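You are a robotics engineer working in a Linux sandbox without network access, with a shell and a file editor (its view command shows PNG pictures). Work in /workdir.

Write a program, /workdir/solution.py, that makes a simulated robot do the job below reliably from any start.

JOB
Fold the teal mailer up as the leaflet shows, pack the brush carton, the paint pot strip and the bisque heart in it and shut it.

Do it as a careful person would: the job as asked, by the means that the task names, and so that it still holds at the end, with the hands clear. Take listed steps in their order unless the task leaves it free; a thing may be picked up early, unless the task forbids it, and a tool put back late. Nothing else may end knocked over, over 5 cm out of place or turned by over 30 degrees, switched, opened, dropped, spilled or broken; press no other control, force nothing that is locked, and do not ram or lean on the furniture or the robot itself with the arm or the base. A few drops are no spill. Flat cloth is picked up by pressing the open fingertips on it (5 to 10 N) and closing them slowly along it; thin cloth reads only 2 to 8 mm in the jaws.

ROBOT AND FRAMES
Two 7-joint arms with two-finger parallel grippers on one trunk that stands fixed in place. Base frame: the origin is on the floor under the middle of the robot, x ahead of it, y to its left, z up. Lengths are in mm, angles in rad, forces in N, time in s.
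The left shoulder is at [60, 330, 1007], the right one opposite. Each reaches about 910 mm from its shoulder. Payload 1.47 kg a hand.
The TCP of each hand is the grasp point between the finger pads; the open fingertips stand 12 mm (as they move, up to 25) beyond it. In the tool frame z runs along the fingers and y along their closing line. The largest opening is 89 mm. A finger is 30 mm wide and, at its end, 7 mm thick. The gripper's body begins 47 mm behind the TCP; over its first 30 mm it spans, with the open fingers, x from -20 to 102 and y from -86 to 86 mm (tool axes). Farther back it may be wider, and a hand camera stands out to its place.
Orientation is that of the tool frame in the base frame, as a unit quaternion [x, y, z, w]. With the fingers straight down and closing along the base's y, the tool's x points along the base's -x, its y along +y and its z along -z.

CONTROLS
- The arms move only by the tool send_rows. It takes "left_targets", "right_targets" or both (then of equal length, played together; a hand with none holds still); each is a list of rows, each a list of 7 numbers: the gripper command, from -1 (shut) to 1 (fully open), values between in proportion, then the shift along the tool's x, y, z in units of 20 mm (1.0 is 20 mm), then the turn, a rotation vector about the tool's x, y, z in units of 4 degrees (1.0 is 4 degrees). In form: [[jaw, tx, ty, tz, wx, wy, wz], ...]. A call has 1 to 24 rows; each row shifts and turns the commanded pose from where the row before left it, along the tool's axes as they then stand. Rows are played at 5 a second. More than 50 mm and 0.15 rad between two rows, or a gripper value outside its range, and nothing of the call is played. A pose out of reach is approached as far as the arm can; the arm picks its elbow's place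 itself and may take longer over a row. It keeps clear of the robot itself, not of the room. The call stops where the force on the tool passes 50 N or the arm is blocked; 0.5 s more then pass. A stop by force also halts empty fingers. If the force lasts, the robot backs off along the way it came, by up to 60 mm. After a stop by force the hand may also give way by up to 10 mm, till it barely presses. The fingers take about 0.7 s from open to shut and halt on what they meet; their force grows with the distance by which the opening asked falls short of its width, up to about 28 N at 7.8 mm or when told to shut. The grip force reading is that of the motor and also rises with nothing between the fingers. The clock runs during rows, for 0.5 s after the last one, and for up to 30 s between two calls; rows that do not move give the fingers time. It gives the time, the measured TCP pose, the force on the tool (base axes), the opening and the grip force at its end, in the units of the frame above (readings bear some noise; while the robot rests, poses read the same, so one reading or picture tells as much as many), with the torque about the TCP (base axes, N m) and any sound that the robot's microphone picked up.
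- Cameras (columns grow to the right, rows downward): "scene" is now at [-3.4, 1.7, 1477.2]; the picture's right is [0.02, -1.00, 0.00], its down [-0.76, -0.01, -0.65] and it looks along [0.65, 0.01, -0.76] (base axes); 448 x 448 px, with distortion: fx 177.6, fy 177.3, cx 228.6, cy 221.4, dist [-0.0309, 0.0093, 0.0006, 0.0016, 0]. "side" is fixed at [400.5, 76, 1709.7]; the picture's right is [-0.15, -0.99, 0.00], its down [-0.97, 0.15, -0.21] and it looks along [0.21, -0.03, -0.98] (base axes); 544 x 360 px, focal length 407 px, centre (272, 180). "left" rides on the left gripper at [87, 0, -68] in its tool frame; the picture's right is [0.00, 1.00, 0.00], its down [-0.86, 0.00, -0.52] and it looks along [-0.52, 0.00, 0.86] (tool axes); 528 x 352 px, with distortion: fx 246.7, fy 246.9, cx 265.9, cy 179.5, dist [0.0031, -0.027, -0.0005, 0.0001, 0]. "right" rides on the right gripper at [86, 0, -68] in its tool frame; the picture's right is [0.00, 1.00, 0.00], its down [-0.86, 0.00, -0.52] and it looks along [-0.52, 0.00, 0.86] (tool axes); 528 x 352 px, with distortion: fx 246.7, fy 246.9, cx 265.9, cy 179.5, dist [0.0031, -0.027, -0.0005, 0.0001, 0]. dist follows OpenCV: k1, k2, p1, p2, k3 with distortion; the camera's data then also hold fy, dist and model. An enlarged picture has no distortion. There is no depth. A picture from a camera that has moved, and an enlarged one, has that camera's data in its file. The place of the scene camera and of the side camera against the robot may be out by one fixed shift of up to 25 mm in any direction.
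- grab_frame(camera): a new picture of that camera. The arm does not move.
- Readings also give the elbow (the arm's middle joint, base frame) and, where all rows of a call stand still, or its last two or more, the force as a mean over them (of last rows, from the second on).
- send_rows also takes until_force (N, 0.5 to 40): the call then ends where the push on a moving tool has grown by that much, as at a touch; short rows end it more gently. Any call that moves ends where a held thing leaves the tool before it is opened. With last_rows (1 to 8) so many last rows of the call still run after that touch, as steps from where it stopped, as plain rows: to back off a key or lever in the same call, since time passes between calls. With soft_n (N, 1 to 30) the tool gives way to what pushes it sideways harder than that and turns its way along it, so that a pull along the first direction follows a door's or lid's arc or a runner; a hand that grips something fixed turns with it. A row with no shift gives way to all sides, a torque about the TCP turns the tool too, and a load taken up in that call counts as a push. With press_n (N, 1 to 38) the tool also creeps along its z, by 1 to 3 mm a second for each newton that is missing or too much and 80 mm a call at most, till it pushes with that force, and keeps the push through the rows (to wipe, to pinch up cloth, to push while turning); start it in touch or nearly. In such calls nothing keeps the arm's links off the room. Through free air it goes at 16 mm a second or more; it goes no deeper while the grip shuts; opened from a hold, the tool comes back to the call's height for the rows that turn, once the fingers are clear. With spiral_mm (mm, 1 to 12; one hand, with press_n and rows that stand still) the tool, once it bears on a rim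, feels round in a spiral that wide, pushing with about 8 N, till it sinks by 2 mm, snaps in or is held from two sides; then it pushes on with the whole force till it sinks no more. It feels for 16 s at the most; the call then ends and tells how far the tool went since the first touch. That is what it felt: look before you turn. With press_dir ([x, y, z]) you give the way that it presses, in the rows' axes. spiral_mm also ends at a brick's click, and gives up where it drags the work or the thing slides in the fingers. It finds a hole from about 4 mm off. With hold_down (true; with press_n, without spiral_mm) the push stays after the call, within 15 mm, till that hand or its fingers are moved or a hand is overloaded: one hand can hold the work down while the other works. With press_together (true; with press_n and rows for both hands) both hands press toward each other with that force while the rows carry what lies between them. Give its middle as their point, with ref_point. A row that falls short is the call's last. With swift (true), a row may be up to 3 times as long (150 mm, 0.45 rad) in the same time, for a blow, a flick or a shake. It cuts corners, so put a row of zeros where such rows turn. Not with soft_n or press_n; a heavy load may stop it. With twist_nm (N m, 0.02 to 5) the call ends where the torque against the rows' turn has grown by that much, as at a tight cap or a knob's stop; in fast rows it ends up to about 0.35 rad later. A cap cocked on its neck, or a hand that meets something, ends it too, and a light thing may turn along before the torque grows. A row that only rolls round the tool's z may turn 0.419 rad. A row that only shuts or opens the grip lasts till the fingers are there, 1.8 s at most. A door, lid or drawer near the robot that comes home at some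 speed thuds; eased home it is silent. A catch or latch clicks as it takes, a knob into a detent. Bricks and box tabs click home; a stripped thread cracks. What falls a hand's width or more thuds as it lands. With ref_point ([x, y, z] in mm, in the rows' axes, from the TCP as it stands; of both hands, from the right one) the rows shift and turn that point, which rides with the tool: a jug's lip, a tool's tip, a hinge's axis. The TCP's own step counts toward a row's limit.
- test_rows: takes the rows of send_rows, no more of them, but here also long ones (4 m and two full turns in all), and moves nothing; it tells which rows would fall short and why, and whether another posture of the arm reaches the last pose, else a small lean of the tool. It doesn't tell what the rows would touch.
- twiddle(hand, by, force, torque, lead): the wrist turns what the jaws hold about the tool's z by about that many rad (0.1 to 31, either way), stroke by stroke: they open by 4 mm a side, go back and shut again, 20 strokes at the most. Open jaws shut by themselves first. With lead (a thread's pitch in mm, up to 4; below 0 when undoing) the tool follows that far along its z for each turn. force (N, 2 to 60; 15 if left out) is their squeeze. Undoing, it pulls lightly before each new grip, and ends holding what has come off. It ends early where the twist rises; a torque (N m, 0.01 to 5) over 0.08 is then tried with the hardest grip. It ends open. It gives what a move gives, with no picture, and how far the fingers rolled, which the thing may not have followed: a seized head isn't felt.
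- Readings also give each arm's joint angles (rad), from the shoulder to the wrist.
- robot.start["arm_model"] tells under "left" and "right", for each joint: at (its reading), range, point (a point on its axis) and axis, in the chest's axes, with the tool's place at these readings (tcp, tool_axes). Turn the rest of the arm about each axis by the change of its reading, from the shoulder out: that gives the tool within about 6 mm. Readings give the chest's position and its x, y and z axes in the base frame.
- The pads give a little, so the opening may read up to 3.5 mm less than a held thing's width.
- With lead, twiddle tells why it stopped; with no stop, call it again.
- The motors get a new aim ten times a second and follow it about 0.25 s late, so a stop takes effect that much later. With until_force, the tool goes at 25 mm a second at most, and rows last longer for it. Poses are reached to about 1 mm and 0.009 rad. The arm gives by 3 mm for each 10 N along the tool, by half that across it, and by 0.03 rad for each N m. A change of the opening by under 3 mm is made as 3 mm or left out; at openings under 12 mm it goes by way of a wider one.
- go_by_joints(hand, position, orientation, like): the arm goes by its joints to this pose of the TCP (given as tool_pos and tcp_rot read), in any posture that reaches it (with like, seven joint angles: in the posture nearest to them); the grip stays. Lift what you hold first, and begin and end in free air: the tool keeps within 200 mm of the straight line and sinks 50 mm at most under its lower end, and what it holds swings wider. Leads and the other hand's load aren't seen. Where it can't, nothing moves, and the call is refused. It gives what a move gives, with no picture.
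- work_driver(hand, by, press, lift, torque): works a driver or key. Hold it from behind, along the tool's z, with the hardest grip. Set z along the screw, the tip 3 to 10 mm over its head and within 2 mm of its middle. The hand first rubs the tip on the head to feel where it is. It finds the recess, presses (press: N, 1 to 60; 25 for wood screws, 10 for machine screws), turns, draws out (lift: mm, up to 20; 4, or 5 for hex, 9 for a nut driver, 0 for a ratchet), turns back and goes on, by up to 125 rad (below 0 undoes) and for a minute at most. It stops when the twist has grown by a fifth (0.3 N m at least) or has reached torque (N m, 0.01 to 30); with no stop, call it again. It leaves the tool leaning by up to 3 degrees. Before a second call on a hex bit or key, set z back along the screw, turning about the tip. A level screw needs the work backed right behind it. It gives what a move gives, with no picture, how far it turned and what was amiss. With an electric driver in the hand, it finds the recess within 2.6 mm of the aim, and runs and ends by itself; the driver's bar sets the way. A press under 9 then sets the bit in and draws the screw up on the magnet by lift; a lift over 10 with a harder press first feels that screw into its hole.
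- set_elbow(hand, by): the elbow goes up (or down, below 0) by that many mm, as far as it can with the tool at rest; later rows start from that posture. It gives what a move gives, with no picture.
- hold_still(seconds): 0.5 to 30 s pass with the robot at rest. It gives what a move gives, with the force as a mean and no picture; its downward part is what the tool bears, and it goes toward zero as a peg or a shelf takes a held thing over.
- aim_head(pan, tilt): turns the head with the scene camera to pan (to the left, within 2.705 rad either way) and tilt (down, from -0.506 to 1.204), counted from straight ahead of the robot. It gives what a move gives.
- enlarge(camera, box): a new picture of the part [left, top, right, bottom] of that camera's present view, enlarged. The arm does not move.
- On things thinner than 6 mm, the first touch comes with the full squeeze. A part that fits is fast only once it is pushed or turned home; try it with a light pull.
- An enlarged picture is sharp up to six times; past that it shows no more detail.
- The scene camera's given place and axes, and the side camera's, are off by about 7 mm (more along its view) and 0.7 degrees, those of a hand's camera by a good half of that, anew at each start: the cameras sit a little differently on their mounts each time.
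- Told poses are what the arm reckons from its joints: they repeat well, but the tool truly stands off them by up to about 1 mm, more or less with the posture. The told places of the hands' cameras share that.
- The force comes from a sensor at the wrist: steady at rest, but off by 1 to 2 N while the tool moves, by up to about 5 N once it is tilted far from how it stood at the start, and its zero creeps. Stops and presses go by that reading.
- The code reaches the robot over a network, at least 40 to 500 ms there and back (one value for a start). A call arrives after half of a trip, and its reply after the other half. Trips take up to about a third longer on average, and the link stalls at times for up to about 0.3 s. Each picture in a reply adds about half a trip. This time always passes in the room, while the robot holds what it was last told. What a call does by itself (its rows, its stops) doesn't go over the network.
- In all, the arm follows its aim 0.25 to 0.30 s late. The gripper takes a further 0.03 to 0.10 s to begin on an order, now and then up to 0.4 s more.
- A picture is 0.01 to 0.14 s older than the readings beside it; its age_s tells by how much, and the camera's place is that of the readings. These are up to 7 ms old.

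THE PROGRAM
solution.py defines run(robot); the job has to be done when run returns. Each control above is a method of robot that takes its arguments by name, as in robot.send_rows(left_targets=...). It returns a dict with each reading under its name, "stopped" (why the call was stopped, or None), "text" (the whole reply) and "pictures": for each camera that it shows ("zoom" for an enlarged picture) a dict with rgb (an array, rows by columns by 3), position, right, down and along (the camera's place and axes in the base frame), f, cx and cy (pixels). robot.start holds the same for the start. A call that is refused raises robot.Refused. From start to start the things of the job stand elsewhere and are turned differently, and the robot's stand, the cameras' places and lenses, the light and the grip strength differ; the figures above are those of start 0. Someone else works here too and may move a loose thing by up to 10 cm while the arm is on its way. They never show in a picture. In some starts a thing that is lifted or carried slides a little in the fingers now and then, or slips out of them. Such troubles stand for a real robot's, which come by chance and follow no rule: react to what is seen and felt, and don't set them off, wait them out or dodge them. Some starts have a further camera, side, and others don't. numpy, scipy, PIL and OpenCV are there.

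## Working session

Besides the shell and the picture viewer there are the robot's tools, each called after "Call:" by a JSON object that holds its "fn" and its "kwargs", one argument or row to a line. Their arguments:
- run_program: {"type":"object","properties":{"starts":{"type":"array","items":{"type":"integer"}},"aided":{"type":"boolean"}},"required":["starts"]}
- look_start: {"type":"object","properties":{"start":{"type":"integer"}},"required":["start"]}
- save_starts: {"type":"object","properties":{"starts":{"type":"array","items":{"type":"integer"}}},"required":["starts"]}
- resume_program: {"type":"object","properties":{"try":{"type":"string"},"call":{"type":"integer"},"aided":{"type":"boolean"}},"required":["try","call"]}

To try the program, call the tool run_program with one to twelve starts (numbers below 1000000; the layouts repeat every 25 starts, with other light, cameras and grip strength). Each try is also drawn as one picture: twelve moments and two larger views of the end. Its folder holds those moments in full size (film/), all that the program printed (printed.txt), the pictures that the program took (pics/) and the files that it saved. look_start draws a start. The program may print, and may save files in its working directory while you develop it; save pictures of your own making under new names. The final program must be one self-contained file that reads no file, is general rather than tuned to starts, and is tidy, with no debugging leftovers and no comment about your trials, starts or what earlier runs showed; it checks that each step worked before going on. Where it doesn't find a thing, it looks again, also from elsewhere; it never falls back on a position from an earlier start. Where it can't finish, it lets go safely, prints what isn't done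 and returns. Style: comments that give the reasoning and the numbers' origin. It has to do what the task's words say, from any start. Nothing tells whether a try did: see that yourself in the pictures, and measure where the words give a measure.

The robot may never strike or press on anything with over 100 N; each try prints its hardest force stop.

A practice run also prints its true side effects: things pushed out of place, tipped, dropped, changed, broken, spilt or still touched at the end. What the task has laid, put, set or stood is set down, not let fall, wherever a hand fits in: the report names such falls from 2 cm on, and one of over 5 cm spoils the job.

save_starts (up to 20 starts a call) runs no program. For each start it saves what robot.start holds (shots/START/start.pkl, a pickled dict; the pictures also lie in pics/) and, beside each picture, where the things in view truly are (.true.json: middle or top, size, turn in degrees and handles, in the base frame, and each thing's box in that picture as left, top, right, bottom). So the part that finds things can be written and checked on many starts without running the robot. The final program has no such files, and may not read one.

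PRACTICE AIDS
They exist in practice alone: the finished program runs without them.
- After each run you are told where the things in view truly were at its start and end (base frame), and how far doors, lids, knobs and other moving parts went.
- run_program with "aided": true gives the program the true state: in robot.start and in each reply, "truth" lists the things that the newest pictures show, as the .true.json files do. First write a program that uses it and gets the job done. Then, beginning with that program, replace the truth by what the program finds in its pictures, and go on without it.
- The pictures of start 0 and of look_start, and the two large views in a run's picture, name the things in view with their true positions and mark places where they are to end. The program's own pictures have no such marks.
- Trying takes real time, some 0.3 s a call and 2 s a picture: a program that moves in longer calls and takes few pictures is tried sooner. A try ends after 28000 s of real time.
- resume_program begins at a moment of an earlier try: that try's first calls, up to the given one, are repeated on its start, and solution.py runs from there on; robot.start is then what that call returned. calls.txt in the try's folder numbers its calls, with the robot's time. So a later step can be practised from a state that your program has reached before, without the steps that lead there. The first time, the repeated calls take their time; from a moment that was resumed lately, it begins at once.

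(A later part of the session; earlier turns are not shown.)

```bash
cd /workdir && cat src/p1.py src/p2.py
```

```text
"""Fold the teal mailer, pack the three things in it and shut it.

The order is the leaflet's: back and front wall up, ears in, side walls up and
rolled over till their tabs latch, (pack,) wings and tuck flap in, lid shut.
Every step is followed by a look: a jointed model of the mailer is fitted to the
pictures, which gives its place for the next step and the angle of each crease.

Lengths are in mm, angles in degrees, forces in N. The box frame has its origin
on the table under the middle of the mailer's floor, X towards the lid, Y to the
left. Each hand takes its poses in its own version of that frame, which is
mirrored in Y for the right hand, so one routine serves both sides.
"""
import itertools
import re
from collections import namedtuple
from contextlib import suppress
from functools import cache, partial

import cv2
import numpy as np
from scipy import ndimage
from scipy.spatial import cKDTree
from scipy.spatial.transform import Rotation


class Failed(Exception):
    """A step did not work."""


# ------------------------------------------------------------------- geometry

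X, Y, Z = np.eye(3)

# A hand's pose. x, y, z: the middle between the fingertips. spin: the bearing of
# the camera's side, not wrapped, since the wrist only turns from about 165 to 500.
# lx, ly: the lean of the gripper's body from upright towards +X and +Y.
# w: the opening. None keeps a value as it is.
Pose = namedtuple("Pose", "x y z spin lx ly w", defaults=[None] * 7)

OPEN = 88.8  # the jaws' widest opening


def unit(vector):
    return np.asarray(vector, float) / np.linalg.norm(vector)


def rotation(axis, degrees=1.0):
    """Matrix of the turn by degrees * |axis| about the axis."""
    return cv2.Rodrigues(np.radians(degrees) * np.asarray(axis, float))[0]


def cos_sin(degrees):
    return np.cos(np.radians(degrees)), np.sin(np.radians(degrees))


def wrap(degrees, period=360):
    return (degrees + period / 2) % period - period / 2


def tool_axes(spin, lx, ly):
    camera_side = np.array([*cos_sin(spin), 0])
    return rotation([-ly, lx, 0]) @ np.column_stack([camera_side, np.cross(-Z, camera_side), -Z])


def attitude(axes, near):
    """The inverse of tool_axes, with the spin that lies nearest to `near`."""
    up = -axes[:, 2]
    lx, ly = up[:2] / max(np.hypot(*up[:2]), 1e-9) * np.degrees(np.arccos(min(up[2], 1)))
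    camera_side = rotation([ly, -lx, 0]) @ axes[:, 0]
    return near + wrap(np.degrees(np.arctan2(camera_side[1], camera_side[0])) - near), lx, ly


def tip_length(w):
    """From the TCP to the fingertips. The fingers swing on 55 mm links, which
    makes this 12 mm when they are open and 25 mm when they are shut."""
    return np.sqrt(55 ** 2 - (w / 2 - 8.9) ** 2) - 29.8


def tool_place(pose):
    """TCP and tool axes of a pose."""
    axes = tool_axes(*pose[3:6])
    return np.array(pose[:3]) - axes[:, 2] * tip_length(pose[6]), axes


def swung(pose, point, axis, degrees):
    """The pose, carried round a hinge."""
    turn = rotation(axis, degrees)
    tip = point + turn @ (np.array(pose[:3]) - point)
    return Pose(*tip, *attitude(turn @ tool_axes(*pose[3:6]), pose[3]), pose[6])


def opened(pose, w):
    """The pose with another opening, and the TCP left where it is."""
    tcp, axes = tool_place(pose)
    return Pose(*(tcp + axes[:, 2] * tip_length(w)), *pose[3:6], w)


def backed(pose, mm):
    """The pose, drawn back along the fingers."""
    return Pose(*(pose[:3] - mm * tool_axes(*pose[3:6])[:, 2]), *pose[3:])


def mirrored(pose, side):
    x, y, z, spin, lx, ly, w = pose
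    return Pose(x, y, z, spin, lx, ly, w) if side > 0 else Pose(x, -y, z, 360 - spin, lx, -ly, w)


class Frame(namedtuple("Frame", "x y z yaw")):
    """A level frame, given by its origin and heading in the base frame."""

    def to_base(self, points):
        return np.asarray(points, float) @ rotation(Z, self.yaw).T + self[:3]

    def to_local(self, points):
        return (np.asarray(points, float) - self[:3]) @ rotation(Z, self.yaw)

    def pose_to_base(self, pose):
        lean = rotation(Z, self.yaw)[:2, :2] @ pose[4:6]
        return Pose(*self.to_base(pose[:3]), pose[3] + self.yaw, *lean, pose[6])

    def pose_to_local(self, pose):
        lean = rotation(Z, -self.yaw)[:2, :2] @ pose[4:6]
        return Pose(*self.to_local(pose[:3]), pose[3] - self.yaw, *lean, pose[6])


# --------------------------------------------------------------- arms and hands

FLY_HEIGHT = 250  # for moves by joints: 50 mm over the upright lid and the socket post
EASY_SWIVEL = 35  # the elbow's swivel that leaves the most room to the joints' limits


class Arm:
    """One arm's kinematics in the base frame, from the robot's own arm model."""

    SHOULDER, ELBOW, WRIST = 0, 3, 5  # the joints whose points are these places

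    def __init__(self, start, name):
        model, chest = start["arm_model"][name], np.array(start["chest axes"])
        self.at = np.array(model["at"])
        self.low, self.high = np.array(model["range"]).T
        self.points = model["point"] @ chest + start["chest position"]
        self.axes = model["axis"] @ chest
        self.tcp = model["tcp"] @ chest + start["chest position"]
        self.tool = (model["tool_axes"] @ chest).T
        self.shoulder = self.points[self.SHOULDER]

    def forward(self, joints):
        """TCP, tool axes, and a point and the direction of each joint's axis."""
        turn, shift, points, axes = np.eye(3), np.zeros(3), [], []
        for point, axis, angle in zip(self.points, self.axes, np.degrees(joints - self.at)):
            points.append(turn @ point + shift)
            axes.append(turn @ axis)
            turn = turn @ rotation(axis, angle)
            shift = points[-1] - turn @ point
        return turn @ self.tcp + shift, turn @ self.tool, np.array(points), np.array(axes)

    def swivel(self, points):
        """How far the elbow is swung outwards about the line from shoulder to wrist
        (0 is straight up), and that angle's gradient by the elbow's place, in rad/mm."""
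        line = unit(points[self.WRIST] - self.shoulder)
        across = unit(np.cross(Z, line))
        up, out = np.cross(line, across), across * np.sign(self.shoulder[1])
        a, b = (points[self.ELBOW] - self.shoulder) @ np.array([out, up]).T
        return np.degrees(np.arctan2(a, b)), (b * out - a * up) / (a * a + b * b)

    def solve(self, joints, pose, swivel=None):
        """The joint angles nearest to `joints` that give a base-frame pose, and a swivel if one is
        asked for (Newton's method). None where the pose is out of reach."""
        goal, goal_axes = tool_place(pose)
        joints = np.array(joints, float)
        for _ in range(40):
            tcp, tool, points, axes = self.forward(joints)
            error = np.r_[(goal - tcp) / 300, Rotation.from_matrix(goal_axes @ tool.T).as_rotvec()]
            slope = np.vstack([np.cross(axes, tcp - points).T / 300, axes.T])
            if swivel is not None:
                angle, gradient = self.swivel(points)
                elbow = np.cross(axes[:3], points[self.ELBOW] - points[:3]) @ gradient
                error, slope = np.r_[error, np.radians(swivel - angle)], np.vstack([slope, np.r_[elbow, 0, 0, 0, 0]])
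            if np.abs(error).max() < 2e-3:
                return joints
            step = np.linalg.solve(slope.T @ slope + 1e-4 * np.eye(7), slope.T @ error)
            joints += step * min(1, 0.2 / np.abs(step).max())
        return None

    def posture(self, pose, swivel):
        """The everyday posture for a pose: neither shoulder nor wrist flipped over.
        None if out of reach or within 0.15 rad of a joint's limit."""
        roll = np.radians(mirrored(pose, np.sign(self.shoulder[1])).spin - 330)  # the last joint's middle
        for bend in (1.2, -0.6)[:1 + (np.hypot(pose.lx, pose.ly) > 40)]:  # a flat tool may bend the wrist back
            joints = self.solve([-0.8, 0.7, 1.1, 1.7, -0.4, bend, roll], pose, swivel)
            if (joints is not None and joints[1] > 0 and abs(joints[4]) < 2
                    and np.minimum(joints - self.low, self.high - joints).min() > 0.15):
                return joints
        return None


class Hand:
    """One gripper. It takes and tells poses in its own version of bot.frame."""

    def __init__(self, bot, name):
        self.bot, self.name = bot, name
        self.side = 1 if name == "left" else -1
        self.arm = Arm(bot.reply, name)
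        self.holds = None  # what it is meant to have in its jaws
        self.presses = False  # whether it holds the mailer down
        self.aim = Pose(spin=180, w=OPEN)  # the commanded pose, in the base frame
        self.sync()

    def read(self, what):
        return np.array(self.bot.reply[f"{self.name}_{what}"])

    @property
    def width(self):
        return float(self.read("grip_width"))

    @property
    def other(self):
        return self.bot.right if self.side > 0 else self.bot.left

    def to_own(self, pose):
        return mirrored(self.bot.frame.pose_to_local(pose), self.side)

    def to_base(self, pose, after=None):
        """An own pose in the base frame; its gaps are filled from `after`, or the present aim."""
        kept = self.to_own(after or self.aim)
        pose = [old if new is None else new for new, old in zip(pose, kept)]
        return self.bot.frame.pose_to_base(mirrored(pose, self.side))

    def measured(self, w):
        """The measured pose in the base frame, for an opening w."""
        axes = Rotation.from_quat(self.read("tcp_rot")).as_matrix()
        return Pose(*(self.read("tool_pos") + axes[:, 2] * tip_length(w)), *attitude(axes, self.aim.spin), w)

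    @property
    def pose(self):
        return self.to_own(self.aim)

    @property
    def true_pose(self):
        return self.to_own(self.measured(self.width))

    def sync(self):
        self.aim = self.measured(self.aim.w)

    def go(self, *way, **options):
        return self.bot.move({self: way}, **options)

    def jump(self, joints, aim):
        """Go by joints to a base-frame pose."""
        tcp, axes = tool_place(aim)
        self.bot.call("go_by_joints", hand=self.name, position=tcp.tolist(),
                      orientation=Rotation.from_matrix(axes).as_quat().tolist(), like=joints.tolist())
        self.aim = aim

    def fly(self, pose, swivel=EASY_SWIVEL):
        """Go by joints, in the everyday posture, to a high pose, or as near to it as is in easy reach."""
        aim = self.to_base(pose)
        for _ in range(30):
            joints = self.arm.posture(aim, swivel)
            if joints is not None and joints[Arm.ELBOW] > 0.95:  # the elbow stays well bent
                return self.jump(joints, aim)
            x, y = aim[:2] + 15 * unit(self.arm.shoulder[:2] - aim[:2])
            aim = aim._replace(x=x, y=y)
        raise Failed(f"the {self.name} hand cannot get over its work")

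    def steer(self, swivel, pose=Pose()):
        """Go straight to a pose in free air, or stay, and end in the everyday posture with that swivel.
        Rows let the elbow drift, and some strokes need it in a certain place to keep off the joints'
        limits. A move by joints bows out by 25 mm for 0.55 rad, so this goes in shorter steps."""
        goal = self.to_base(pose)
        start, end = self.read("joint angles"), self.arm.posture(goal, swivel)
        if end is not None and np.abs(end - start).max() > 0.1:
            count = int(np.abs(end - start)[:6].max() / 0.5) + 2
            poses = np.linspace(self.aim, goal._replace(w=self.aim.w), count)
            for joints, between in zip(np.linspace(start, end, count)[1:], map(Pose._make, poses[1:])):
                joints = self.arm.solve(joints, between)
                if joints is not None:
                    self.jump(joints, between)
        self.go(self.to_own(goal))

    def press_on(self, pose, force=28):
        """Come down on the pose from above and keep pressing there while the other hand works."""
        self.go(pose._replace(z=pose.z + 12))
        self.go(Pose(z=pose.z - 12), step=3, until_force=15)
        down = tool_axes(*self.aim[3:6]).T @ -Z
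        self.bot.call("send_rows", **{self.name + "_targets": [row(self.aim, self.aim)] * 5},
                      press_n=force, press_dir=down.tolist(), hold_down=True)
        self.sync()
        self.presses = True

    def lift_off(self):
        """End a press. The arm's aim lies some 20 mm below the tool then, so it must rise by more."""
        self.presses = False
        self.go(Pose(z=self.pose.z + 34), step=12)
        self.sync()

    def set_down(self):
        """Lower the thing in the jaws till it stands, and open them by 5 mm a side."""
        self.go(Pose(z=-4), step=2.5, until_force=4)
        self.holds = None
        self.go(opened(self.pose, min(OPEN, self.width + 10)), step=OPEN)

    def balls(self):
        """Balls (x, y, z, radius) that cover the arm and the gripper as they stand."""
        tcp, axes = tool_place(self.measured(self.width))
        points = self.arm.forward(self.read("joint angles"))[2]
        chain = [points[Arm.SHOULDER], points[Arm.ELBOW], points[Arm.WRIST], tcp - 250 * axes[:, 2]]
        links = np.vstack([np.linspace(a, b, 7) for a, b in zip(chain, chain[1:])])
        gripper = gripper_balls(self.width)
        return np.vstack([np.c_[links, np.full(len(links), 85)],
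                          np.c_[gripper[:, :3] @ axes.T + tcp, gripper[:, 3]]])


@cache
def gripper_balls(w):
    """Balls that cover the gripper, in the tool frame. Its sizes are those of the robot's
    description: fingers 30 wide, knuckles out to 86, the body from 47 behind the TCP."""
    tip, knuckle = tip_length(w), 45 + 27 * np.sin(np.pi / 2 * w / OPEN)
    balls = [(0, y, z, 46) for y in (-26, 26) for z in range(-95, -160, -25)]  # body
    balls += [(0, 0, z, 54) for z in range(-175, -280, -25)]  # wrist
    balls += [(88, 0, -68, 28), (108, 0, -100, 36), (72, 0, -135, 32)]  # camera and its bracket
    for s in (1, -1):
        base = (0, s * (w / 2 + 8), tip - 52, 22)
        balls += [(x, s * (w / 2 + 6), z, 15) for x in (-7, 7) for z in np.linspace(tip - 5, tip - 45, 5)]
        balls += list(np.linspace(base, (0, s * knuckle, -62, 24), 3)) + [(0, s * 35, -65, 32)]
    return np.array(balls, float)


def row(start, end):
    """The row of send_rows that leads from one base-frame pose to the next."""
    (p0, axes0), (p1, axes1) = tool_place(start), tool_place(end)
    turn = np.degrees(Rotation.from_matrix(axes0.T @ axes1).as_rotvec())
    return np.r_[np.clip(2 * end[6] / OPEN - 1, -1, 1), axes0.T @ (p1 - p0) / 20, turn / 4].tolist()


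class Bot:
    """The robot: its latest readings, its two hands and the frame that they work in."""

    def __init__(self, robot):
        self.robot, self.reply = robot, robot.start
        self.frame = Frame(0, 0, 0, 0)
        self.left, self.right = Hand(self, "left"), Hand(self, "right")
        self.hands = (self.left, self.right)
        self.clicks = 0
< truncated lines 345-452 >
                ("wing", "lid", WING_Y, wing)):
            panels[f"{side} {name}"] = Panel(parent, s * y * Y, s * X, np.array(outline) * (1, s))
    return panels


PANELS = blank_panels()


def flat_blank(frame):
    """A mailer's state: its frame's four numbers and the angle of each panel's crease."""
    return {**frame._asdict(), **dict.fromkeys(PANELS, 0.0)}


def frame_of(box):
    return Frame(*(box[key] for key in Frame._fields))


def at_height(points, z):
    points = np.asarray(points, float)
    return np.concatenate([points, np.full(points.shape[:-1] + (1,), z)], -1)


def panel_places(box):
    """For each panel, the turn and shift that take it from the flat blank to the base frame."""
    places = {None: (rotation(Z, box["yaw"]), np.array(frame_of(box)[:3]))}
    for name, panel in PANELS.items():
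        turn, shift = places[panel.parent]
        fold, hinge = rotation(panel.axis, box[name]), panel.hinge + CARD / 2 * Z
        places[name] = turn @ fold, turn @ (hinge - fold @ hinge) + shift
    return [np.array(part) for part in zip(*list(places.values())[1:])]


class Card:
    """The mailer's surfaces: teal faces and brown cut edges."""

    def __init__(self):
        self.corners = [at_height(panel.outline, z) for panel in PANELS.values() for z in (0, CARD)]
        self.labels = np.full((512, 512), -1, np.int32)  # which panel lies at (X + 256, Y + 256)
        for number, panel in enumerate(PANELS.values()):
            cv2.fillPoly(self.labels, [np.int32(panel.outline[:, ::-1].round() + 256)], number)
        cuts = [(number, *cut) for number, name in enumerate(PANELS) for cut in self.cuts_of(name)]
        self.cut_panel, self.cut_quad, self.cut_normal = map(np.array, zip(*cuts))

    def label_at(self, points):
        cells = np.clip(np.nan_to_num(points[..., :2]).round() + 256, 0, 511).astype(int)
        return self.labels[cells[..., 0], cells[..., 1]]

    def cuts_of(self, name):
        """Short pieces of a panel's outline that aren't creases, with their outward normals."""
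        outline, names = PANELS[name].outline, list(PANELS)
        joined = [i for i, other in enumerate(names) if other == PANELS[name].parent or PANELS[other].parent == name]
        sense = np.sign(cv2.contourArea(np.float32(outline), oriented=True))
        for a, b in zip(outline, np.roll(outline, -1, 0)):
            normal = np.cross(unit([*(b - a), 0]), Z) * sense
            ends = np.linspace(a, b, int(np.linalg.norm(b - a) / 10) + 2)
            for p, q in zip(ends, ends[1:]):
                if self.label_at((p + q) / 2 + 2 * normal[:2]) not in joined:
                    yield [(*p, 0), (*q, 0), (*q, CARD), (*p, CARD)], normal

    def surfaces(self, box):
        """The faces and the cut edges as polygons in the base frame."""
        turns, shifts = panel_places(box)
        faces = [corners @ turns[i // 2].T + shifts[i // 2] for i, corners in enumerate(self.corners)]
        return faces, self.cut_quad @ turns[self.cut_panel].swapaxes(1, 2) + shifts[self.cut_panel, None]

    def cuts_seen(self, box, eye):
        """Which cut edges face the eye and aren't behind a panel."""
        turns, shifts = panel_places(box)
        normals = (turns[self.cut_panel] @ self.cut_normal[..., None])[..., 0]
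        middles = self.surfaces(box)[1].mean(1) + normals
        seen = ((eye - middles) * normals).sum(1) > 0
        for number, (turn, shift) in enumerate(zip(turns, shifts)):
            start, end = (middles - shift) @ turn - CARD / 2 * Z, (eye - shift) @ turn - CARD / 2 * Z
            share = start[:, 2] / (start[:, 2] - end[2] + 1e-9)  # where the ray meets the panel's plane
            hit = self.label_at(start + share[:, None] * (end - start)) == number
            seen &= ~(hit & (share > 0) & (share < 1) & (self.cut_panel != number))
        return seen


MAILER = Card()


# --------------------------------------------------------------------- pictures

def balanced(rgb):
    """Colours as shares of the picture's white, which is taken from its bright, dull parts."""
    rgb = rgb.astype(np.float32)
    sample = rgb[::4, ::4].reshape(-1, 3)
    dull = sample[np.ptp(sample, axis=1) <= 0.3 * sample.max(1)]
    if len(dull) < 50:
        return rgb / 200
    return rgb / np.maximum(np.median(dull[dull.sum(1) >= np.percentile(dull.sum(1), 70)], axis=0), 1)


def teal_share(rgb):
    """How much of each pixel is teal. The excess of green over red mixes linearly across an
    outline, so it is set against its peak nearby; teal in deep shade is told by its ratio."""
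    red, green, blue = cv2.split(cv2.GaussianBlur(rgb, (0, 0), 0.6))
    excess = green - red - np.abs(blue - green)
    ratio = excess / (green + 0.04)
    near = np.ones((7, 7), np.uint8)
    share = excess / np.maximum(cv2.dilate(excess, near), 0.02) * (cv2.dilate(ratio, near) > 0.3)
    return np.clip(np.maximum(2 * share - 0.5, 5 * ratio - 1.75), 0, 1)


class View:
    """One picture, freed of distortion and colour cast, with the robot's own arms masked.
    `mount` is its camera's error: a shift and a turn in the camera's axes."""

    def __init__(self, picture, mount, balls):
        self.mount = mount
        self.given = np.array(picture["position"]), np.column_stack([picture[k] for k in ("right", "down", "along")])
        self.focal = np.array([picture["f"], picture.get("fy", picture["f"])])
        self.centre = np.array([picture["cx"], picture["cy"]]) - 0.5  # OpenCV counts from the first pixel's middle
        rgb = np.asarray(picture["rgb"])
        self.size = np.array(rgb.shape[1::-1])
        inside = np.ones(rgb.shape[:2], np.float32)
        if picture.get("dist") is not None:
            lens = np.array([[self.focal[0], 0, self.centre[0]], [0, self.focal[1], self.centre[1]], [0, 0, 1]])
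            rgb, inside = (cv2.undistort(image, lens, np.array(picture["dist"], float)) for image in (rgb, inside))
        self.rgb = balanced(rgb)
        self.teal = teal_share(self.rgb)
        self.clear = np.float32(inside > 0.99)
        offsets = balls[:, :3] - self.eye
        tangents = (offsets ** 2).sum(1) - balls[:, 3] ** 2
        outside = tangents > 0  # a hand's camera sits inside its own ball
        self.hide((self.rays() @ offsets[outside].T > np.sqrt(tangents[outside])).any(-1))

    @property
    def eye(self):
        return self.given[0] + self.given[1] @ self.mount[:3]

    @property
    def axes(self):
        return self.given[1] @ rotation(self.mount[3:])

    def rays(self):
        """The directions of every fourth pixel."""
        columns, rows = np.meshgrid(*(np.arange(1.5, n, 4) for n in self.size))
        rays = at_height((np.stack([columns, rows], -1) - self.centre) / self.focal, 1) @ self.axes.T
        return rays / np.linalg.norm(rays, axis=-1, keepdims=True)

    def hide(self, rays):
        self.clear *= cv2.resize(np.float32(rays), tuple(self.size)) < 0.2

    def project(self, points):
        local = (points - self.eye) @ self.axes
        return self.centre + self.focal * local[..., :2] / np.maximum(local[..., 2:], 5)

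    def sample(self, image, points):
        """The image's values at base-frame points (rows, columns, 3), and where they are seen."""
        pixels = np.float32(np.clip(self.project(points), -10, 1e4))
        values, seen = (cv2.remap(source, pixels, None, cv2.INTER_LINEAR) for source in (image, self.clear))
        return values, (seen > 0.99) & ((points - self.eye) @ self.axes[:, 2] > 5)


class Sheet:
    """A view at a chosen grain (mm a pixel), against which the model is drawn and compared."""

    def __init__(self, view, box, grain):
        self.view = view
        self.distance = np.linalg.norm(view.eye - frame_of(box)[:3])
        self.size = tuple(np.int32(view.size * min(1, self.distance / view.focal[0] / grain)))
        self.teal, clear = (cv2.resize(image, self.size, interpolation=cv2.INTER_AREA)
                            for image in (view.teal, view.clear))
        self.clear = np.float32(clear > 0.99)
        self.cuts = MAILER.cuts_seen(box, view.eye)

    def draw(self, box):
        """The teal that the model would show; drawn three times as fine for smooth outlines."""
        faces, quads = MAILER.surfaces(box)
        scale = 3 * np.array(self.size) / self.view.size
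        pixels = self.view.project(np.vstack(faces + [quads[self.cuts].reshape(-1, 3)]))
        pixels = np.int32(np.clip((pixels + 0.5) * scale - 0.5, -1e4, 1e4) * 16)
        *faces, quads = np.split(pixels, np.cumsum([len(face) for face in faces]))
        canvas = np.zeros((3 * self.size[1], 3 * self.size[0]), np.uint8)
        for face in faces:
            cv2.fillPoly(canvas, [face], 255, shift=4)
        cv2.fillPoly(canvas, list(quads.reshape(-1, 4, 2)), 0, shift=4)
        return np.float32(cv2.resize(canvas, self.size, interpolation=cv2.INTER_AREA)) / 255

    def error(self, box):
        # The factor makes a whole outline count as a measurement good to about 0.2 pixels.
        return 0.3 * cv2.GaussianBlur((self.draw(box) - self.teal) * self.clear, (0, 0), 1.0).ravel()


def fit(box, views, spreads, mounts=(), grains=(8, 3, 1.2)):
    """Adjust the box's numbers named in `spreads`, and the camera mounts, till the model looks
    like the views (Gauss-Newton, coarse to fine). Each number is drawn towards its first value
    according to its spread, so that one which no view shows stays as it is.
    Gives the standard error of each of the box's numbers."""
    # (owner, key, spread, change that moves the picture by about a millimetre)
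    unknowns = [(box, key, spread, 0.4 if key == "yaw" else 1.0) for key, spread in spreads.items()]
    for mount, shift, turn in mounts:
        unknowns += [(mount, i, shift, 1.0) if i < 3 else (mount, i, turn, 0.12) for i in range(6)]
    first = np.array([owner[key] for owner, key, _, _ in unknowns])
    stiffness = np.array([spread ** -2.0 for _, _, spread, _ in unknowns])
    for grain in grains:
        for _ in range(15 if grain > 2 else 6):
            normal = np.diag(stiffness)
            pull = stiffness * (first - [owner[key] for owner, key, _, _ in unknowns])
            for sheet in (Sheet(view, box, grain) for view in views):
                slopes = {}
                for i, (owner, key, _, size) in enumerate(unknowns):
                    if owner is box or owner is sheet.view.mount:
                        value, change = owner[key], 0.6 * grain * size
                        owner[key] = value + change
                        ahead = sheet.error(box)
                        owner[key] = value - change
                        slopes[i] = (ahead - sheet.error(box)) / (2 * change)
                        owner[key] = value
                used, slope = list(slopes), np.array(list(slopes.values()))
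                normal[np.ix_(used, used)] += slope @ slope.T
                pull[used] -= slope @ sheet.error(box)
            step = np.linalg.solve(normal, pull)
            for (owner, key, _, _), change in zip(unknowns, step):
                owner[key] += change
            if all(abs(change) < 0.12 * grain * size for (*_, size), change in zip(unknowns, step)):
                break
    return dict(zip(spreads, np.sqrt(np.diag(np.linalg.inv(normal)))))


def scan(box, views, choices, grain):
    """Give the box the best of some sets of values; of equally good ones the first."""
    sheets = [Sheet(view, box, grain) for view in views]

    def cost(choice):
        trial = {**box, **choice}
        for sheet in sheets:
            sheet.cuts = MAILER.cuts_seen(trial, sheet.view.eye) if grain < 5 else sheet.cuts
        return sum((sheet.error(trial) ** 2).sum() for sheet in sheets)

    box.update(min(choices, key=cost))


def track(box, views, folded):
    """Follow the box in new views. The creases named in `folded` may stand at any angle, since a
    step may have failed. Others change little, and those folded into the box's inside can't be seen."""
    place = dict(x=15, y=15, yaw=8)
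    fit(box, views, {**place, **dict.fromkeys(folded, 20)}, grains=(8, 3))
    for name in folded:
        scan(box, views, [{name: angle} for angle in (box[name], *np.arange(0.0, 130, 6))], 2)
    seen = [name for name in list(PANELS)[1:] if name in ("front", "back", "lid") or box[name] < 30]
    fit(box, views, {**place, **dict.fromkeys(seen, 5), **dict.fromkeys(folded, 15)}, grains=(3, 1.2))


def relocate(box, views):
    """Find the box's place again within 12 cm and 30 degrees."""
    shifts = range(-120, 121, 20)
    scan(box, views, [dict(x=box["x"] + x, y=box["y"] + y, yaw=box["yaw"] + turn)
                      for x, y, turn in itertools.product(shifts, shifts, range(-30, 31, 15))], 10)


def misfit(box, views):
    """The mean gap between the model's outline and the teal near it in the views, in mm."""
    wrong = length = 0
    for sheet in (Sheet(view, box, 2) for view in views):
        drawn = sheet.draw(box)
        outline = cv2.morphologyEx(np.uint8(drawn > 0.5), cv2.MORPH_GRADIENT, np.ones((3, 3), np.uint8))
        near = cv2.dilate(outline, np.ones((13, 13), np.uint8)) * sheet.clear
        wrong += ((np.abs(drawn - sheet.teal) > 0.6) * near).sum()
        length += (outline * sheet.clear).sum() / 2
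    return 2 * wrong / length if length > 50 else np.inf


def grid(frame, x_range, y_range, cell):
    """Base-frame points on a grid in the frame's plane; rows run along its X, columns along its Y."""
    xs, ys = (np.arange(low, high + cell / 2, cell) for low, high in (x_range, y_range))
    return frame.to_base(at_height(np.stack(np.meshgrid(xs, ys, indexing="ij"), -1), 0))


def outline_of(box, frame, x_range, y_range, cell):
    """The box as seen from straight above, as a mask on grid(frame, ...)."""
    mask = np.zeros(grid(frame, x_range, y_range, cell).shape[:2], np.uint8)
    for face in MAILER.surfaces(box)[0]:
        cells = (frame.to_local(face)[:, :2] - (x_range[0], y_range[0])) / cell
        cv2.fillPoly(mask, [np.int32(cells[:, ::-1].round())], 1)
    return mask


def search_blank(views, z):
    """The flat blank's rough frame: its outline is slid and turned over a plan view of all that is teal."""
    points = grid(Frame(0, 0, z, 0), (250, 1000), (-600, 600), 6)
    votes = [(2 * teal - 1) * seen for teal, seen in (view.sample(view.teal, points) for view in views)]
    plan = np.float32(np.sum(votes, 0) / np.maximum(np.count_nonzero(votes, axis=0), 1))
    best = (-np.inf,)
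    for yaw in range(-180, 180, 10):
        inside = outline_of(flat_blank(Frame(0, 0, 0, yaw)), Frame(0, 0, 0, 0), (-282, 282), (-282, 282), 6)
        pattern = np.float32(2.0 * inside - cv2.dilate(inside, np.ones((9, 9), np.uint8)))  # with a rim that isn't teal
        score = cv2.filter2D(plan, -1, pattern / np.abs(pattern).sum(), borderType=cv2.BORDER_CONSTANT)
        best = max(best, (score.max(), *points.reshape(-1, 3)[score.argmax()], yaw))
    return Frame(*best[1:]) if best[0] > 0.45 else None
```

```bash
cd /workdir && sed -n 340,417p src/p1.py; sed -n 1,40p src/p2.py; cat src/p3.py src/p4.py
```

```text
        self.robot, self.reply = robot, robot.start
        self.frame = Frame(0, 0, 0, 0)
        self.left, self.right = Hand(self, "left"), Hand(self, "right")
        self.hands = (self.left, self.right)
        self.clicks = 0

    def call(self, control, **arguments):
        try:
            reply = getattr(self.robot, control)(**arguments)
        except self.robot.Refused as refusal:
            raise Failed(f"the robot refused {control}: {refusal}") from refusal
        self.reply = {**self.reply, **reply}  # pictures come without readings
        self.clicks += bool(re.search("heard.*click", reply["text"]))
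        return reply

    def wait(self, seconds):
        self.call("hold_still", seconds=seconds)

    def both(self, *way, **options):
        """Both hands go the same way, as mirror images."""
        return self.move({hand: way for hand in self.hands}, **options)

    def move(self, ways, step=35, turn=8, **options):
        """Take hands through their lists of poses, side by side, by at most `step` mm and `turn`
        degrees a row. Tells whether a touch that was asked for (until_force) ended the move."""
        goals = {hand: [hand.aim] for hand in ways}
        for poses in itertools.zip_longest(*ways.values(), fillvalue=Pose()):
            for hand, pose in zip(ways, poses):
                goals[hand].append(hand.to_base(pose, after=goals[hand][-1]))
        legs = np.array(list(goals.values()), float).swapaxes(0, 1)[1:]  # leg, hand, pose
        for _ in range(6):
            stop, legs = self.play(list(ways), legs, step, turn, options)
            if not stop:
                return False
            if "as was asked" in stop:
                return True
            # Card that slides through the open jaws is reported like a lost grip; that is no fault.
            if "left the tool" not in stop or any(hand.holds for hand in ways):
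                break
        raise Failed(stop)

    def sweep(self, frame, hands, **options):
        """Move the frame to a new place, with hands riding on it."""
        count = int(abs(frame.yaw - self.frame.yaw) / 5) + 1  # arcs, not chords, or two hands would squeeze
        frames = [Frame(*between) for between in np.linspace(self.frame, frame, count + 1)[1:]]
        self.move({hand: [hand.to_own(between.pose_to_base(mirrored(hand.pose, hand.side))) for between in frames]
                   for hand in hands}, **options)
        self.frame = frame

    def play(self, hands, legs, step, turn, options):
        """Send the rows for the legs. Gives the reason of a stop, if any, and the legs left."""
        track, leg_of_row = [np.array([hand.aim for hand in hands])], []
        for number, leg in enumerate(legs):
            need = max(max(np.linalg.norm(d[:3]) / step, abs(d[6]) / max(step, 3),
                           (abs(d[3]) + np.hypot(*d[4:6])) / turn) for d in leg - track[-1])
            count = max(1, int(np.ceil(need - 1e-6)))
            track += list(np.linspace(track[-1], leg, count + 1)[1:])
            leg_of_row += [number] * count
        for first in range(0, len(leg_of_row), 24):  # a call takes 24 rows at most
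            part = np.array(track[first:first + 25]).swapaxes(0, 1)
            rows = {hand.name + "_targets": list(map(row, poses, poses[1:])) for hand, poses in zip(hands, part)}
            stop = self.call("send_rows", **rows, **options)["stopped"]
            if stop:
                found = re.search(r"row (\d+)", stop)
                done = min(int(found[1]) if found else 1, part.shape[1] - 1)
                for hand, poses in zip(hands, part):
                    hand.aim = Pose(*poses[done])
                    hand.sync()  # a stop makes the measured pose the commanded one
                return stop, legs[leg_of_row[first + done - 1]:]
            for hand, poses in zip(hands, part):
                hand.aim = Pose(*poses[-1])
        for hand in hands:
            miss = np.linalg.norm(tool_place(hand.aim)[0] - hand.read("tool_pos"))
            if miss > 1.5 and np.linalg.norm(hand.read("force")) < 2 and "press_n" not in options:
                hand.sync()  # nothing pushes it aside, so this is where the arm's own aim lies
                if miss > 30:
                    raise Failed(f"the {hand.name} hand fell {miss:.0f} mm short")
        return None, legs[:0]


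# ------------------------------------------------------------ the mailer's model

# The blank as it lies flat, in the box frame; sizes measured on close-up pictures of it.
# A crease's angle is 0 when flat and 90 when folded as the leaflet shows.
CARD = 3.0  # thickness; the creases lie half way through it
WALL_X, EAR_Y, SIDE_Y, WING_Y = 45.5, 80.0, 83.2, 72.0  # creases of front/back wall, ears, side walls, wings
LID_X, FLAP_X = 102.9, 190.3  # creases of the lid and its tuck flap

Panel = namedtuple("Panel", "parent hinge axis outline")


def blank_panels():
    def whole(half):
        return np.array(half + [(x, -y) for x, y in half[::-1]])

    ear = np.array([(48.5, EAR_Y), (48.5, 116), (50, 119), (53, 120), (83.5, 120), (98.4, 95), (99, EAR_Y)])
    wing = np.array([(104.8, WING_Y), (105.5, 77.5), (108, 85), (113, 94), (121.5, 103.5), (131, 112),
                     (141.8, 119), (165.5, 119), (182, WING_Y)])
    panels = {
        "floor": Panel(None, 0 * X, Z, whole([(-WALL_X, SIDE_Y), (WALL_X, SIDE_Y)])),
        "front": Panel("floor", -WALL_X * X, Y,
                       whole([(-90.7, 0.1), (-94, 7.8), (-101.7, 11), (-101.7, EAR_Y), (-WALL_X, EAR_Y)])),
        "back": Panel("floor", WALL_X * X, -Y, whole([(WALL_X, EAR_Y), (LID_X, EAR_Y)])),
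        "lid": Panel("back", LID_X * X, -Y, whole([(LID_X, WING_Y), (FLAP_X, WING_Y)])),
        "flap": Panel("lid", FLAP_X * X, -Y, whole([(FLAP_X, 66.5), (220, 66.5), (229, 64), (236, 57.5), (239, 48)])),
    }
    for side, s in (("left", 1), ("right", -1)):
        for name, parent, y, outline in (
                ("front ear", "front", EAR_Y, ear * (-1, 1)),
                ("back ear", "back", EAR_Y, ear),
                ("wall", "floor", SIDE_Y, [(-46.5, SIDE_Y), (46.5, SIDE_Y), (46.5, 140.3), (-46.5, 140.3)]),
                ("top", f"{side} wall", 140.3, [(-42.3, 140.3), (42.3, 140.3), (42, 147.1), (-42, 147.1)]),
                ("inner", f"{side} top", 147.1, [(-42, 147.1), (42, 147.1), (39.2, 200.7), (-39.2, 200.7)]),
                ("wing", "lid", WING_Y, wing)):
            panels[f"{side} {name}"] = Panel(parent, s * y * Y, s * X, np.array(outline) * (1, s))
    return panels




class Eyes:
    """The cameras, with what has been learnt of how each sits on its mount."""

    def __init__(self, bot):
        self.bot = bot
        self.mounts = {camera: np.zeros(6) for camera in ("scene", "left", "right")}
        self.overview = None  # the scene camera's whole picture, since the head last moved

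    def view(self, camera, picture):
        return View(picture, self.mounts[camera], np.vstack([hand.balls() for hand in self.bot.hands]))

    def grab(self, camera):
        return self.view(camera, self.bot.call("grab_frame", camera=camera)["pictures"][camera])

    def aim_head(self, point):
        x, y, z = point - np.array(self.bot.robot.start["pictures"]["scene"]["position"])
        self.bot.call("aim_head", pan=float(np.arctan2(y, x)), tilt=float(np.arctan2(-z, np.hypot(x, y))))
        self.overview = self.grab("scene")

    def zoom(self, point, radius):
        """The scene camera's enlarged picture of what lies within the radius of a point."""
        middle = self.overview.project(point)
        half = radius * self.overview.focal / ((point - self.overview.eye) @ self.overview.axes[:, 2])
        box = np.clip([middle - half, middle + half], 0, self.overview.size).ravel()
        return self.view("scene", self.bot.call("enlarge", camera="scene", box=box.astype(int).tolist())["pictures"]["zoom"])


# ------------------------------------------------------------------- the survey

USUAL_TABLE = 750  # only a first guess at the table's height; it is measured by touch
LOOK_HEIGHT = 275  # fingertips above the table; a hand camera then sees the whole blank
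# Spreads of the camera mounts (mm, degrees), from the robot's description.
HAND_MOUNT, HEAD_MOUNT = (4, 0.4), (15, 0.7)


def locate_blank(bot, eyes, views):
    """The blank to within a centimetre: from the given views, else with the hands drawn aside."""
    for y in (0, 300, -300, None):
        frame = views and search_blank(views, USUAL_TABLE)
        if frame:
            box = flat_blank(frame)
            fit(box, views, dict(x=50, y=50, z=30, yaw=15), grains=(8, 3))
            return box
        if y is None:
            raise Failed("the mailer is nowhere to be seen")
        bot.frame = Frame(0, 0, USUAL_TABLE, 0)
        for hand in bot.hands:
            hand.fly(Pose(450, 330, LOOK_HEIGHT + 50, 200, 0, 0, OPEN))
        eyes.aim_head(np.array([600, y, USUAL_TABLE]))
        views = [eyes.overview, eyes.grab("left"), eyes.grab("right")]


def calibrate(bot, eyes, box):
    """Learn each camera's mount from the blank, which is a flat target of known size. The wrists
    roll between pictures, so a mount's error shows as a shift that turns with the hand.
    Height can't be told from the mounts' errors that way, so it is felt.
    Gives the wide views, or None if the views don't agree because the blank was moved."""
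    middle = frame_of(box).to_base([60, 0, 0])
    bot.frame = Frame(*middle, 0)
    eyes.aim_head(middle)
    wide = []
    for spin in (190, 270, 450):
        for hand in sorted(bot.hands, key=lambda hand: hand.pose.y):  # the one in the other's way first
            hand.fly(Pose(-60, 190, LOOK_HEIGHT, spin, 0, 0, OPEN))
        wide += [eyes.grab("left"), eyes.grab("right")]
    wide.append(eyes.zoom(middle, 430))
    close = [eyes.zoom(middle, 250)]

    bot.frame = frame_of(box)._replace(yaw=0)
    hand = bot.left if box["y"] > 0 else bot.right
    hand.go(Pose(0, 30, 90, w=0), Pose(z=25))
    if not hand.go(Pose(z=-15), step=3, until_force=2):
        raise Failed("the table is not at the height at which it was seen")
    box["z"] += hand.true_pose.z - CARD
    hand.go(Pose(z=110))
    close.append(eyes.grab(hand.name))
    hand.go(Pose(-60, 190, LOOK_HEIGHT))
    mounts = [(mount, *(HEAD_MOUNT if camera == "scene" else HAND_MOUNT)) for camera, mount in eyes.mounts.items()]
    fit(box, wide[:-1] + close, dict(x=50, y=50, yaw=15), mounts)
    return wide if max(misfit(box, views) for views in (wide[:2], wide[2:], close[1:])) < 1.2 else None


class Table:
    """The table's front and left edge, and the tall things on it (socket post, leaflet).
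    The robot stands square to it. Its top is brighter than they are, and than the floor."""

    X_RANGE, Y_RANGE, CELL = (340, 1000), (-600, 600), 4
    TALL = 200  # the height up to which the hands keep off what stands on it

    def __init__(self, views, box, places):
        self.z = box["z"]
        self.frame = Frame(0, 0, self.z, 0)
        self.points = grid(self.frame, self.X_RANGE, self.Y_RANGE, self.CELL)
        xs, ys = self.points[:, 0, 0], self.points[0, :, 1]
        known = self.grown(self.cover(box), 8)
        rim = self.grown(known, 40) & ~known
        for thing, place in places.items():
            known |= self.grown(self.hull([footprint(thing, place)]), 20)
        layers = []
        for rgb, seen in (view.sample(view.rgb, self.points) for view in views):
            if (seen & rim).sum() > 300:
                light = rgb.mean(-1)
                layers.append(np.ma.array(light / np.percentile(light[seen & rim], 70), mask=~seen | known))
        light = np.ma.median(np.ma.array(layers), axis=0)  # what only one view hides drops out
        self.front = self.rise(xs, np.ma.median(light[:, abs(ys - box["y"]) < 330], axis=1), xs < box["x"])
        near = (xs > self.front + 20) & (xs < self.front + 300)
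        self.left = self.rise(ys[::-1], np.ma.median(light[near], axis=0)[::-1], ys[::-1] > box["y"] + 150)
        top = (xs[:, None] > self.front + 4) & (ys < self.left - 4)
        # A tall thing is a wide patch, shadow and all; its foot is the darker part of that.
        shade = top & (light.filled(1) < 0.9)
        patches, count = ndimage.label(self.grown(~self.grown(~shade, 16), 16))
        feet = [self.points[(patches == number + 1) & (light.filled(1) < 0.72)] for number in range(count)]
        self.taken = self.hull([foot for foot in feet if len(foot) > 100])
        self.free = top & ~self.taken & (known | ~light.mask)
        beside = self.points[self.taken & (xs[:, None] < self.front + 200) & (ys < box["y"])]
        self.right = beside[:, 1].max(initial=ys[0])  # where the free room at the front edge ends
        outline = self.points[self.taken & self.grown(~self.taken, 4)]
        self.obstacles = np.vstack([outline + z * Z for z in range(0, self.TALL + 1, 20)])

    @staticmethod
    def rise(places, light, allowed):
        """Where the light rises most, over a stretch of three cells."""
        gain = ((light[3:] - light[:-3]) * allowed[3:]).filled(0)
        slope, first = np.diff(light.filled(0)).clip(1e-6), gain.argmax()
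        return np.average((places[1:] + places[:-1])[first:first + 3] / 2, weights=slope[first:first + 3])

    def cover(self, box):
        return outline_of(box, self.frame, self.X_RANGE, self.Y_RANGE, self.CELL) > 0

    def hull(self, clouds):
        """The cells within the convex hull of any of these sets of points."""
        mask = np.zeros(self.points.shape[:2], np.uint8)
        for cloud in clouds:
            cells = (cloud[:, :2] - self.points[0, 0, :2]) / self.CELL
            cv2.fillConvexPoly(mask, cv2.convexHull(np.int32(cells[:, ::-1].round())), 1)
        return mask > 0

    def grown(self, mask, mm):
        return ndimage.distance_transform_edt(~mask) * self.CELL <= mm

    def at(self, mask, points):
        """The mask's values under base-frame points."""
        cells = np.clip((points[..., :2] - self.points[0, 0, :2]) / self.CELL, 0, np.array(mask.shape) - 1)
        return mask[tuple(np.moveaxis(np.int32(cells.round()), -1, 0))]

    def blot(self, view):
        """Mask the tall things in a view, for the leaflet's drawings are as teal as the mailer."""
        rays = view.rays()
        hits = view.eye + rays * (view.eye[2] - self.z) / np.maximum(-rays[..., 2:], 0.01)
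        view.hide(self.at(self.taken, hits) | (hits[..., 0] > self.X_RANGE[1]))


# ----------------------------------------------------------- the things to pack

# loops: the outlines of the top, X along the thing's length. spots: (x, y, warmth) of places on
# the top; warmth is (red - blue) / (red + blue). All measured on close-up pictures.
# least: the score that a match needs; the plainer the thing, the better clutter can mimic it.
Thing = namedtuple("Thing", "name length width loops spots least")
THING_HEIGHT = 16

CARTON = Thing("brush carton", 85, 28, (((-42.5, -14), (42.5, -14), (42.5, 14), (-42.5, 14)),),
               ((-35, 0, 0.11), (0, 0, 0.1), (35, 0, 0.11)), 0.38)
STRIP = Thing("paint pot strip", 76, 24,
              tuple(tuple((x + 12 * c, 12 * s) for c, s in map(cos_sin, range(0, 360, 20))) for x in (-26, 0, 26)),
              ((-26, 0, 0.4), (0, 0, 0.4), (26, 0, -0.32)), 0.25)  # a red, a yellow and a blue lid
HEART_HALF = ((2.5, -20.5), (6, -14.5), (13, -8), (20, -1), (23.5, 4.5), (24.5, 10), (23, 15.5), (18, 20.5),
              (12, 22.5), (5, 21.5))
HEART = Thing("bisque heart", 49, 45, (((0, -22.5), *HEART_HALF, (0, 18), *((-x, y) for x, y in HEART_HALF[::-1])),),
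              ((-12, 9, 0.03), (12, 9, 0.03), (0, -5, 0.03)), 0.47)
THINGS = (CARTON, STRIP, HEART)


def rim_of(thing):
    """Points all round a thing's top, 4 mm apart, and the outline's bearing at each."""
    points, bearings = [], []
    for loop in thing.loops:
        corners = np.array([*loop, loop[0]]) @ (1, 1j)
        along = np.r_[0, np.cumsum(abs(np.diff(corners)))]
        behind, here, ahead = (np.interp(np.arange(2, along[-1], 4) + d, along, corners) for d in (-1, 0, 1))
        points += zip(here.real, here.imag)
        bearings += list(np.angle(ahead - behind, deg=True))
    return np.array(points), np.array(bearings)


def footprint(thing, place):
    return place.to_base(at_height(rim_of(thing)[0], 0))


def match_thing(thing, views, middle, radius, cell, yaws):
    """The best place for a thing within a radius of a point, as (score, frame). The views are
    laid into the plane of its top, where only its top's outline is the same in all of them.
    The heart has the table's colour, so it is edges that are scored, less any wrong colour."""
    pad, count = int(46 / cell), int(radius / cell)  # no thing reaches 46 mm from its middle
    span = (-(pad + count) * cell, (pad + count) * cell)
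    points = grid(Frame(*middle[:2], middle[2] + THING_HEIGHT, 0), span, span, cell)
    edges, warmth, weight = (np.zeros(points.shape[:2], kind) for kind in (np.complex64, np.float32, np.float32))
    for view in views:
        pixel = np.linalg.norm(view.eye - middle) / view.focal[0]
        rgb, seen = view.sample(cv2.GaussianBlur(view.rgb, (0, 0), 0.4 * cell / pixel), points)
        seen = ndimage.binary_erosion(seen, iterations=2)
        blur = max(0.6, 0.6 / cell)
        logs = np.log(cv2.GaussianBlur(rgb, (0, 0), blur) + 0.05)
        slopes = (cv2.Sobel(logs, -1, 0, 1) + 1j * cv2.Sobel(logs, -1, 1, 0)) * blur / 8
        strength = np.linalg.norm(slopes, axis=-1)
        crest = strength / (cv2.dilate(strength, np.ones((3, 3))) + 1e-6)
        # Squaring doubles an edge's angle: dark-to-light equals light-to-dark, and clutter cancels.
        # Beyond a step of a few per cent its strength hardly counts.
        edges -= seen * crest * (slopes ** 2).sum(-1) / (strength ** 2 + 0.02 ** 2)
        red, _, blue = cv2.split(cv2.blur(rgb, (int(10 / cell),) * 2))
        warmth += seen * (red - blue) / (red + blue + 0.01)
        weight += seen
    edges, warmth = edges / (weight + 0.1), warmth / (weight + 0.1)
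    rim, bearings = rim_of(thing)
    sides = [np.flatnonzero(np.round(bearings / 90) % 4 == side) for side in range(4)]

    def moved(image, point):
        i, j = np.int32(np.round(point / cell)) + pad
        return image[i:i + 2 * count + 1, j:j + 2 * count + 1]

    best = (-np.inf,)
    for yaw in yaws:
        turn = rotation(Z, yaw)[:2, :2]
        backwards = np.complex64(np.exp(-2j * np.radians(bearings + yaw)))
        shares = [sum(moved(edges, turn @ rim[i]) * backwards[i] for i in side).real / len(side) for side in sides]
        score = np.prod(np.maximum(shares, 0), axis=0) ** 0.25  # asks for all four sides; a long edge gives two
        score -= sum(abs(moved(warmth, turn @ spot[:2]) - spot[2]) for spot in thing.spots) / 2
        i, j = np.unravel_index(score.argmax(), score.shape)
        best = max(best, (score[i, j], Frame(*points[i + pad, j + pad, :2], middle[2], yaw)))
    return best


def find_thing(thing, views, middle, radius):
    """Where a thing lies within a radius of a point, on something as high as that point; or None."""
    _, place = match_thing(thing, views, middle, radius, 2, range(-180, 180, 6))
    score, place = match_thing(thing, views, place[:3], 6, 0.5, place.yaw + np.arange(-7, 8))
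    return place if score > thing.least else None
```

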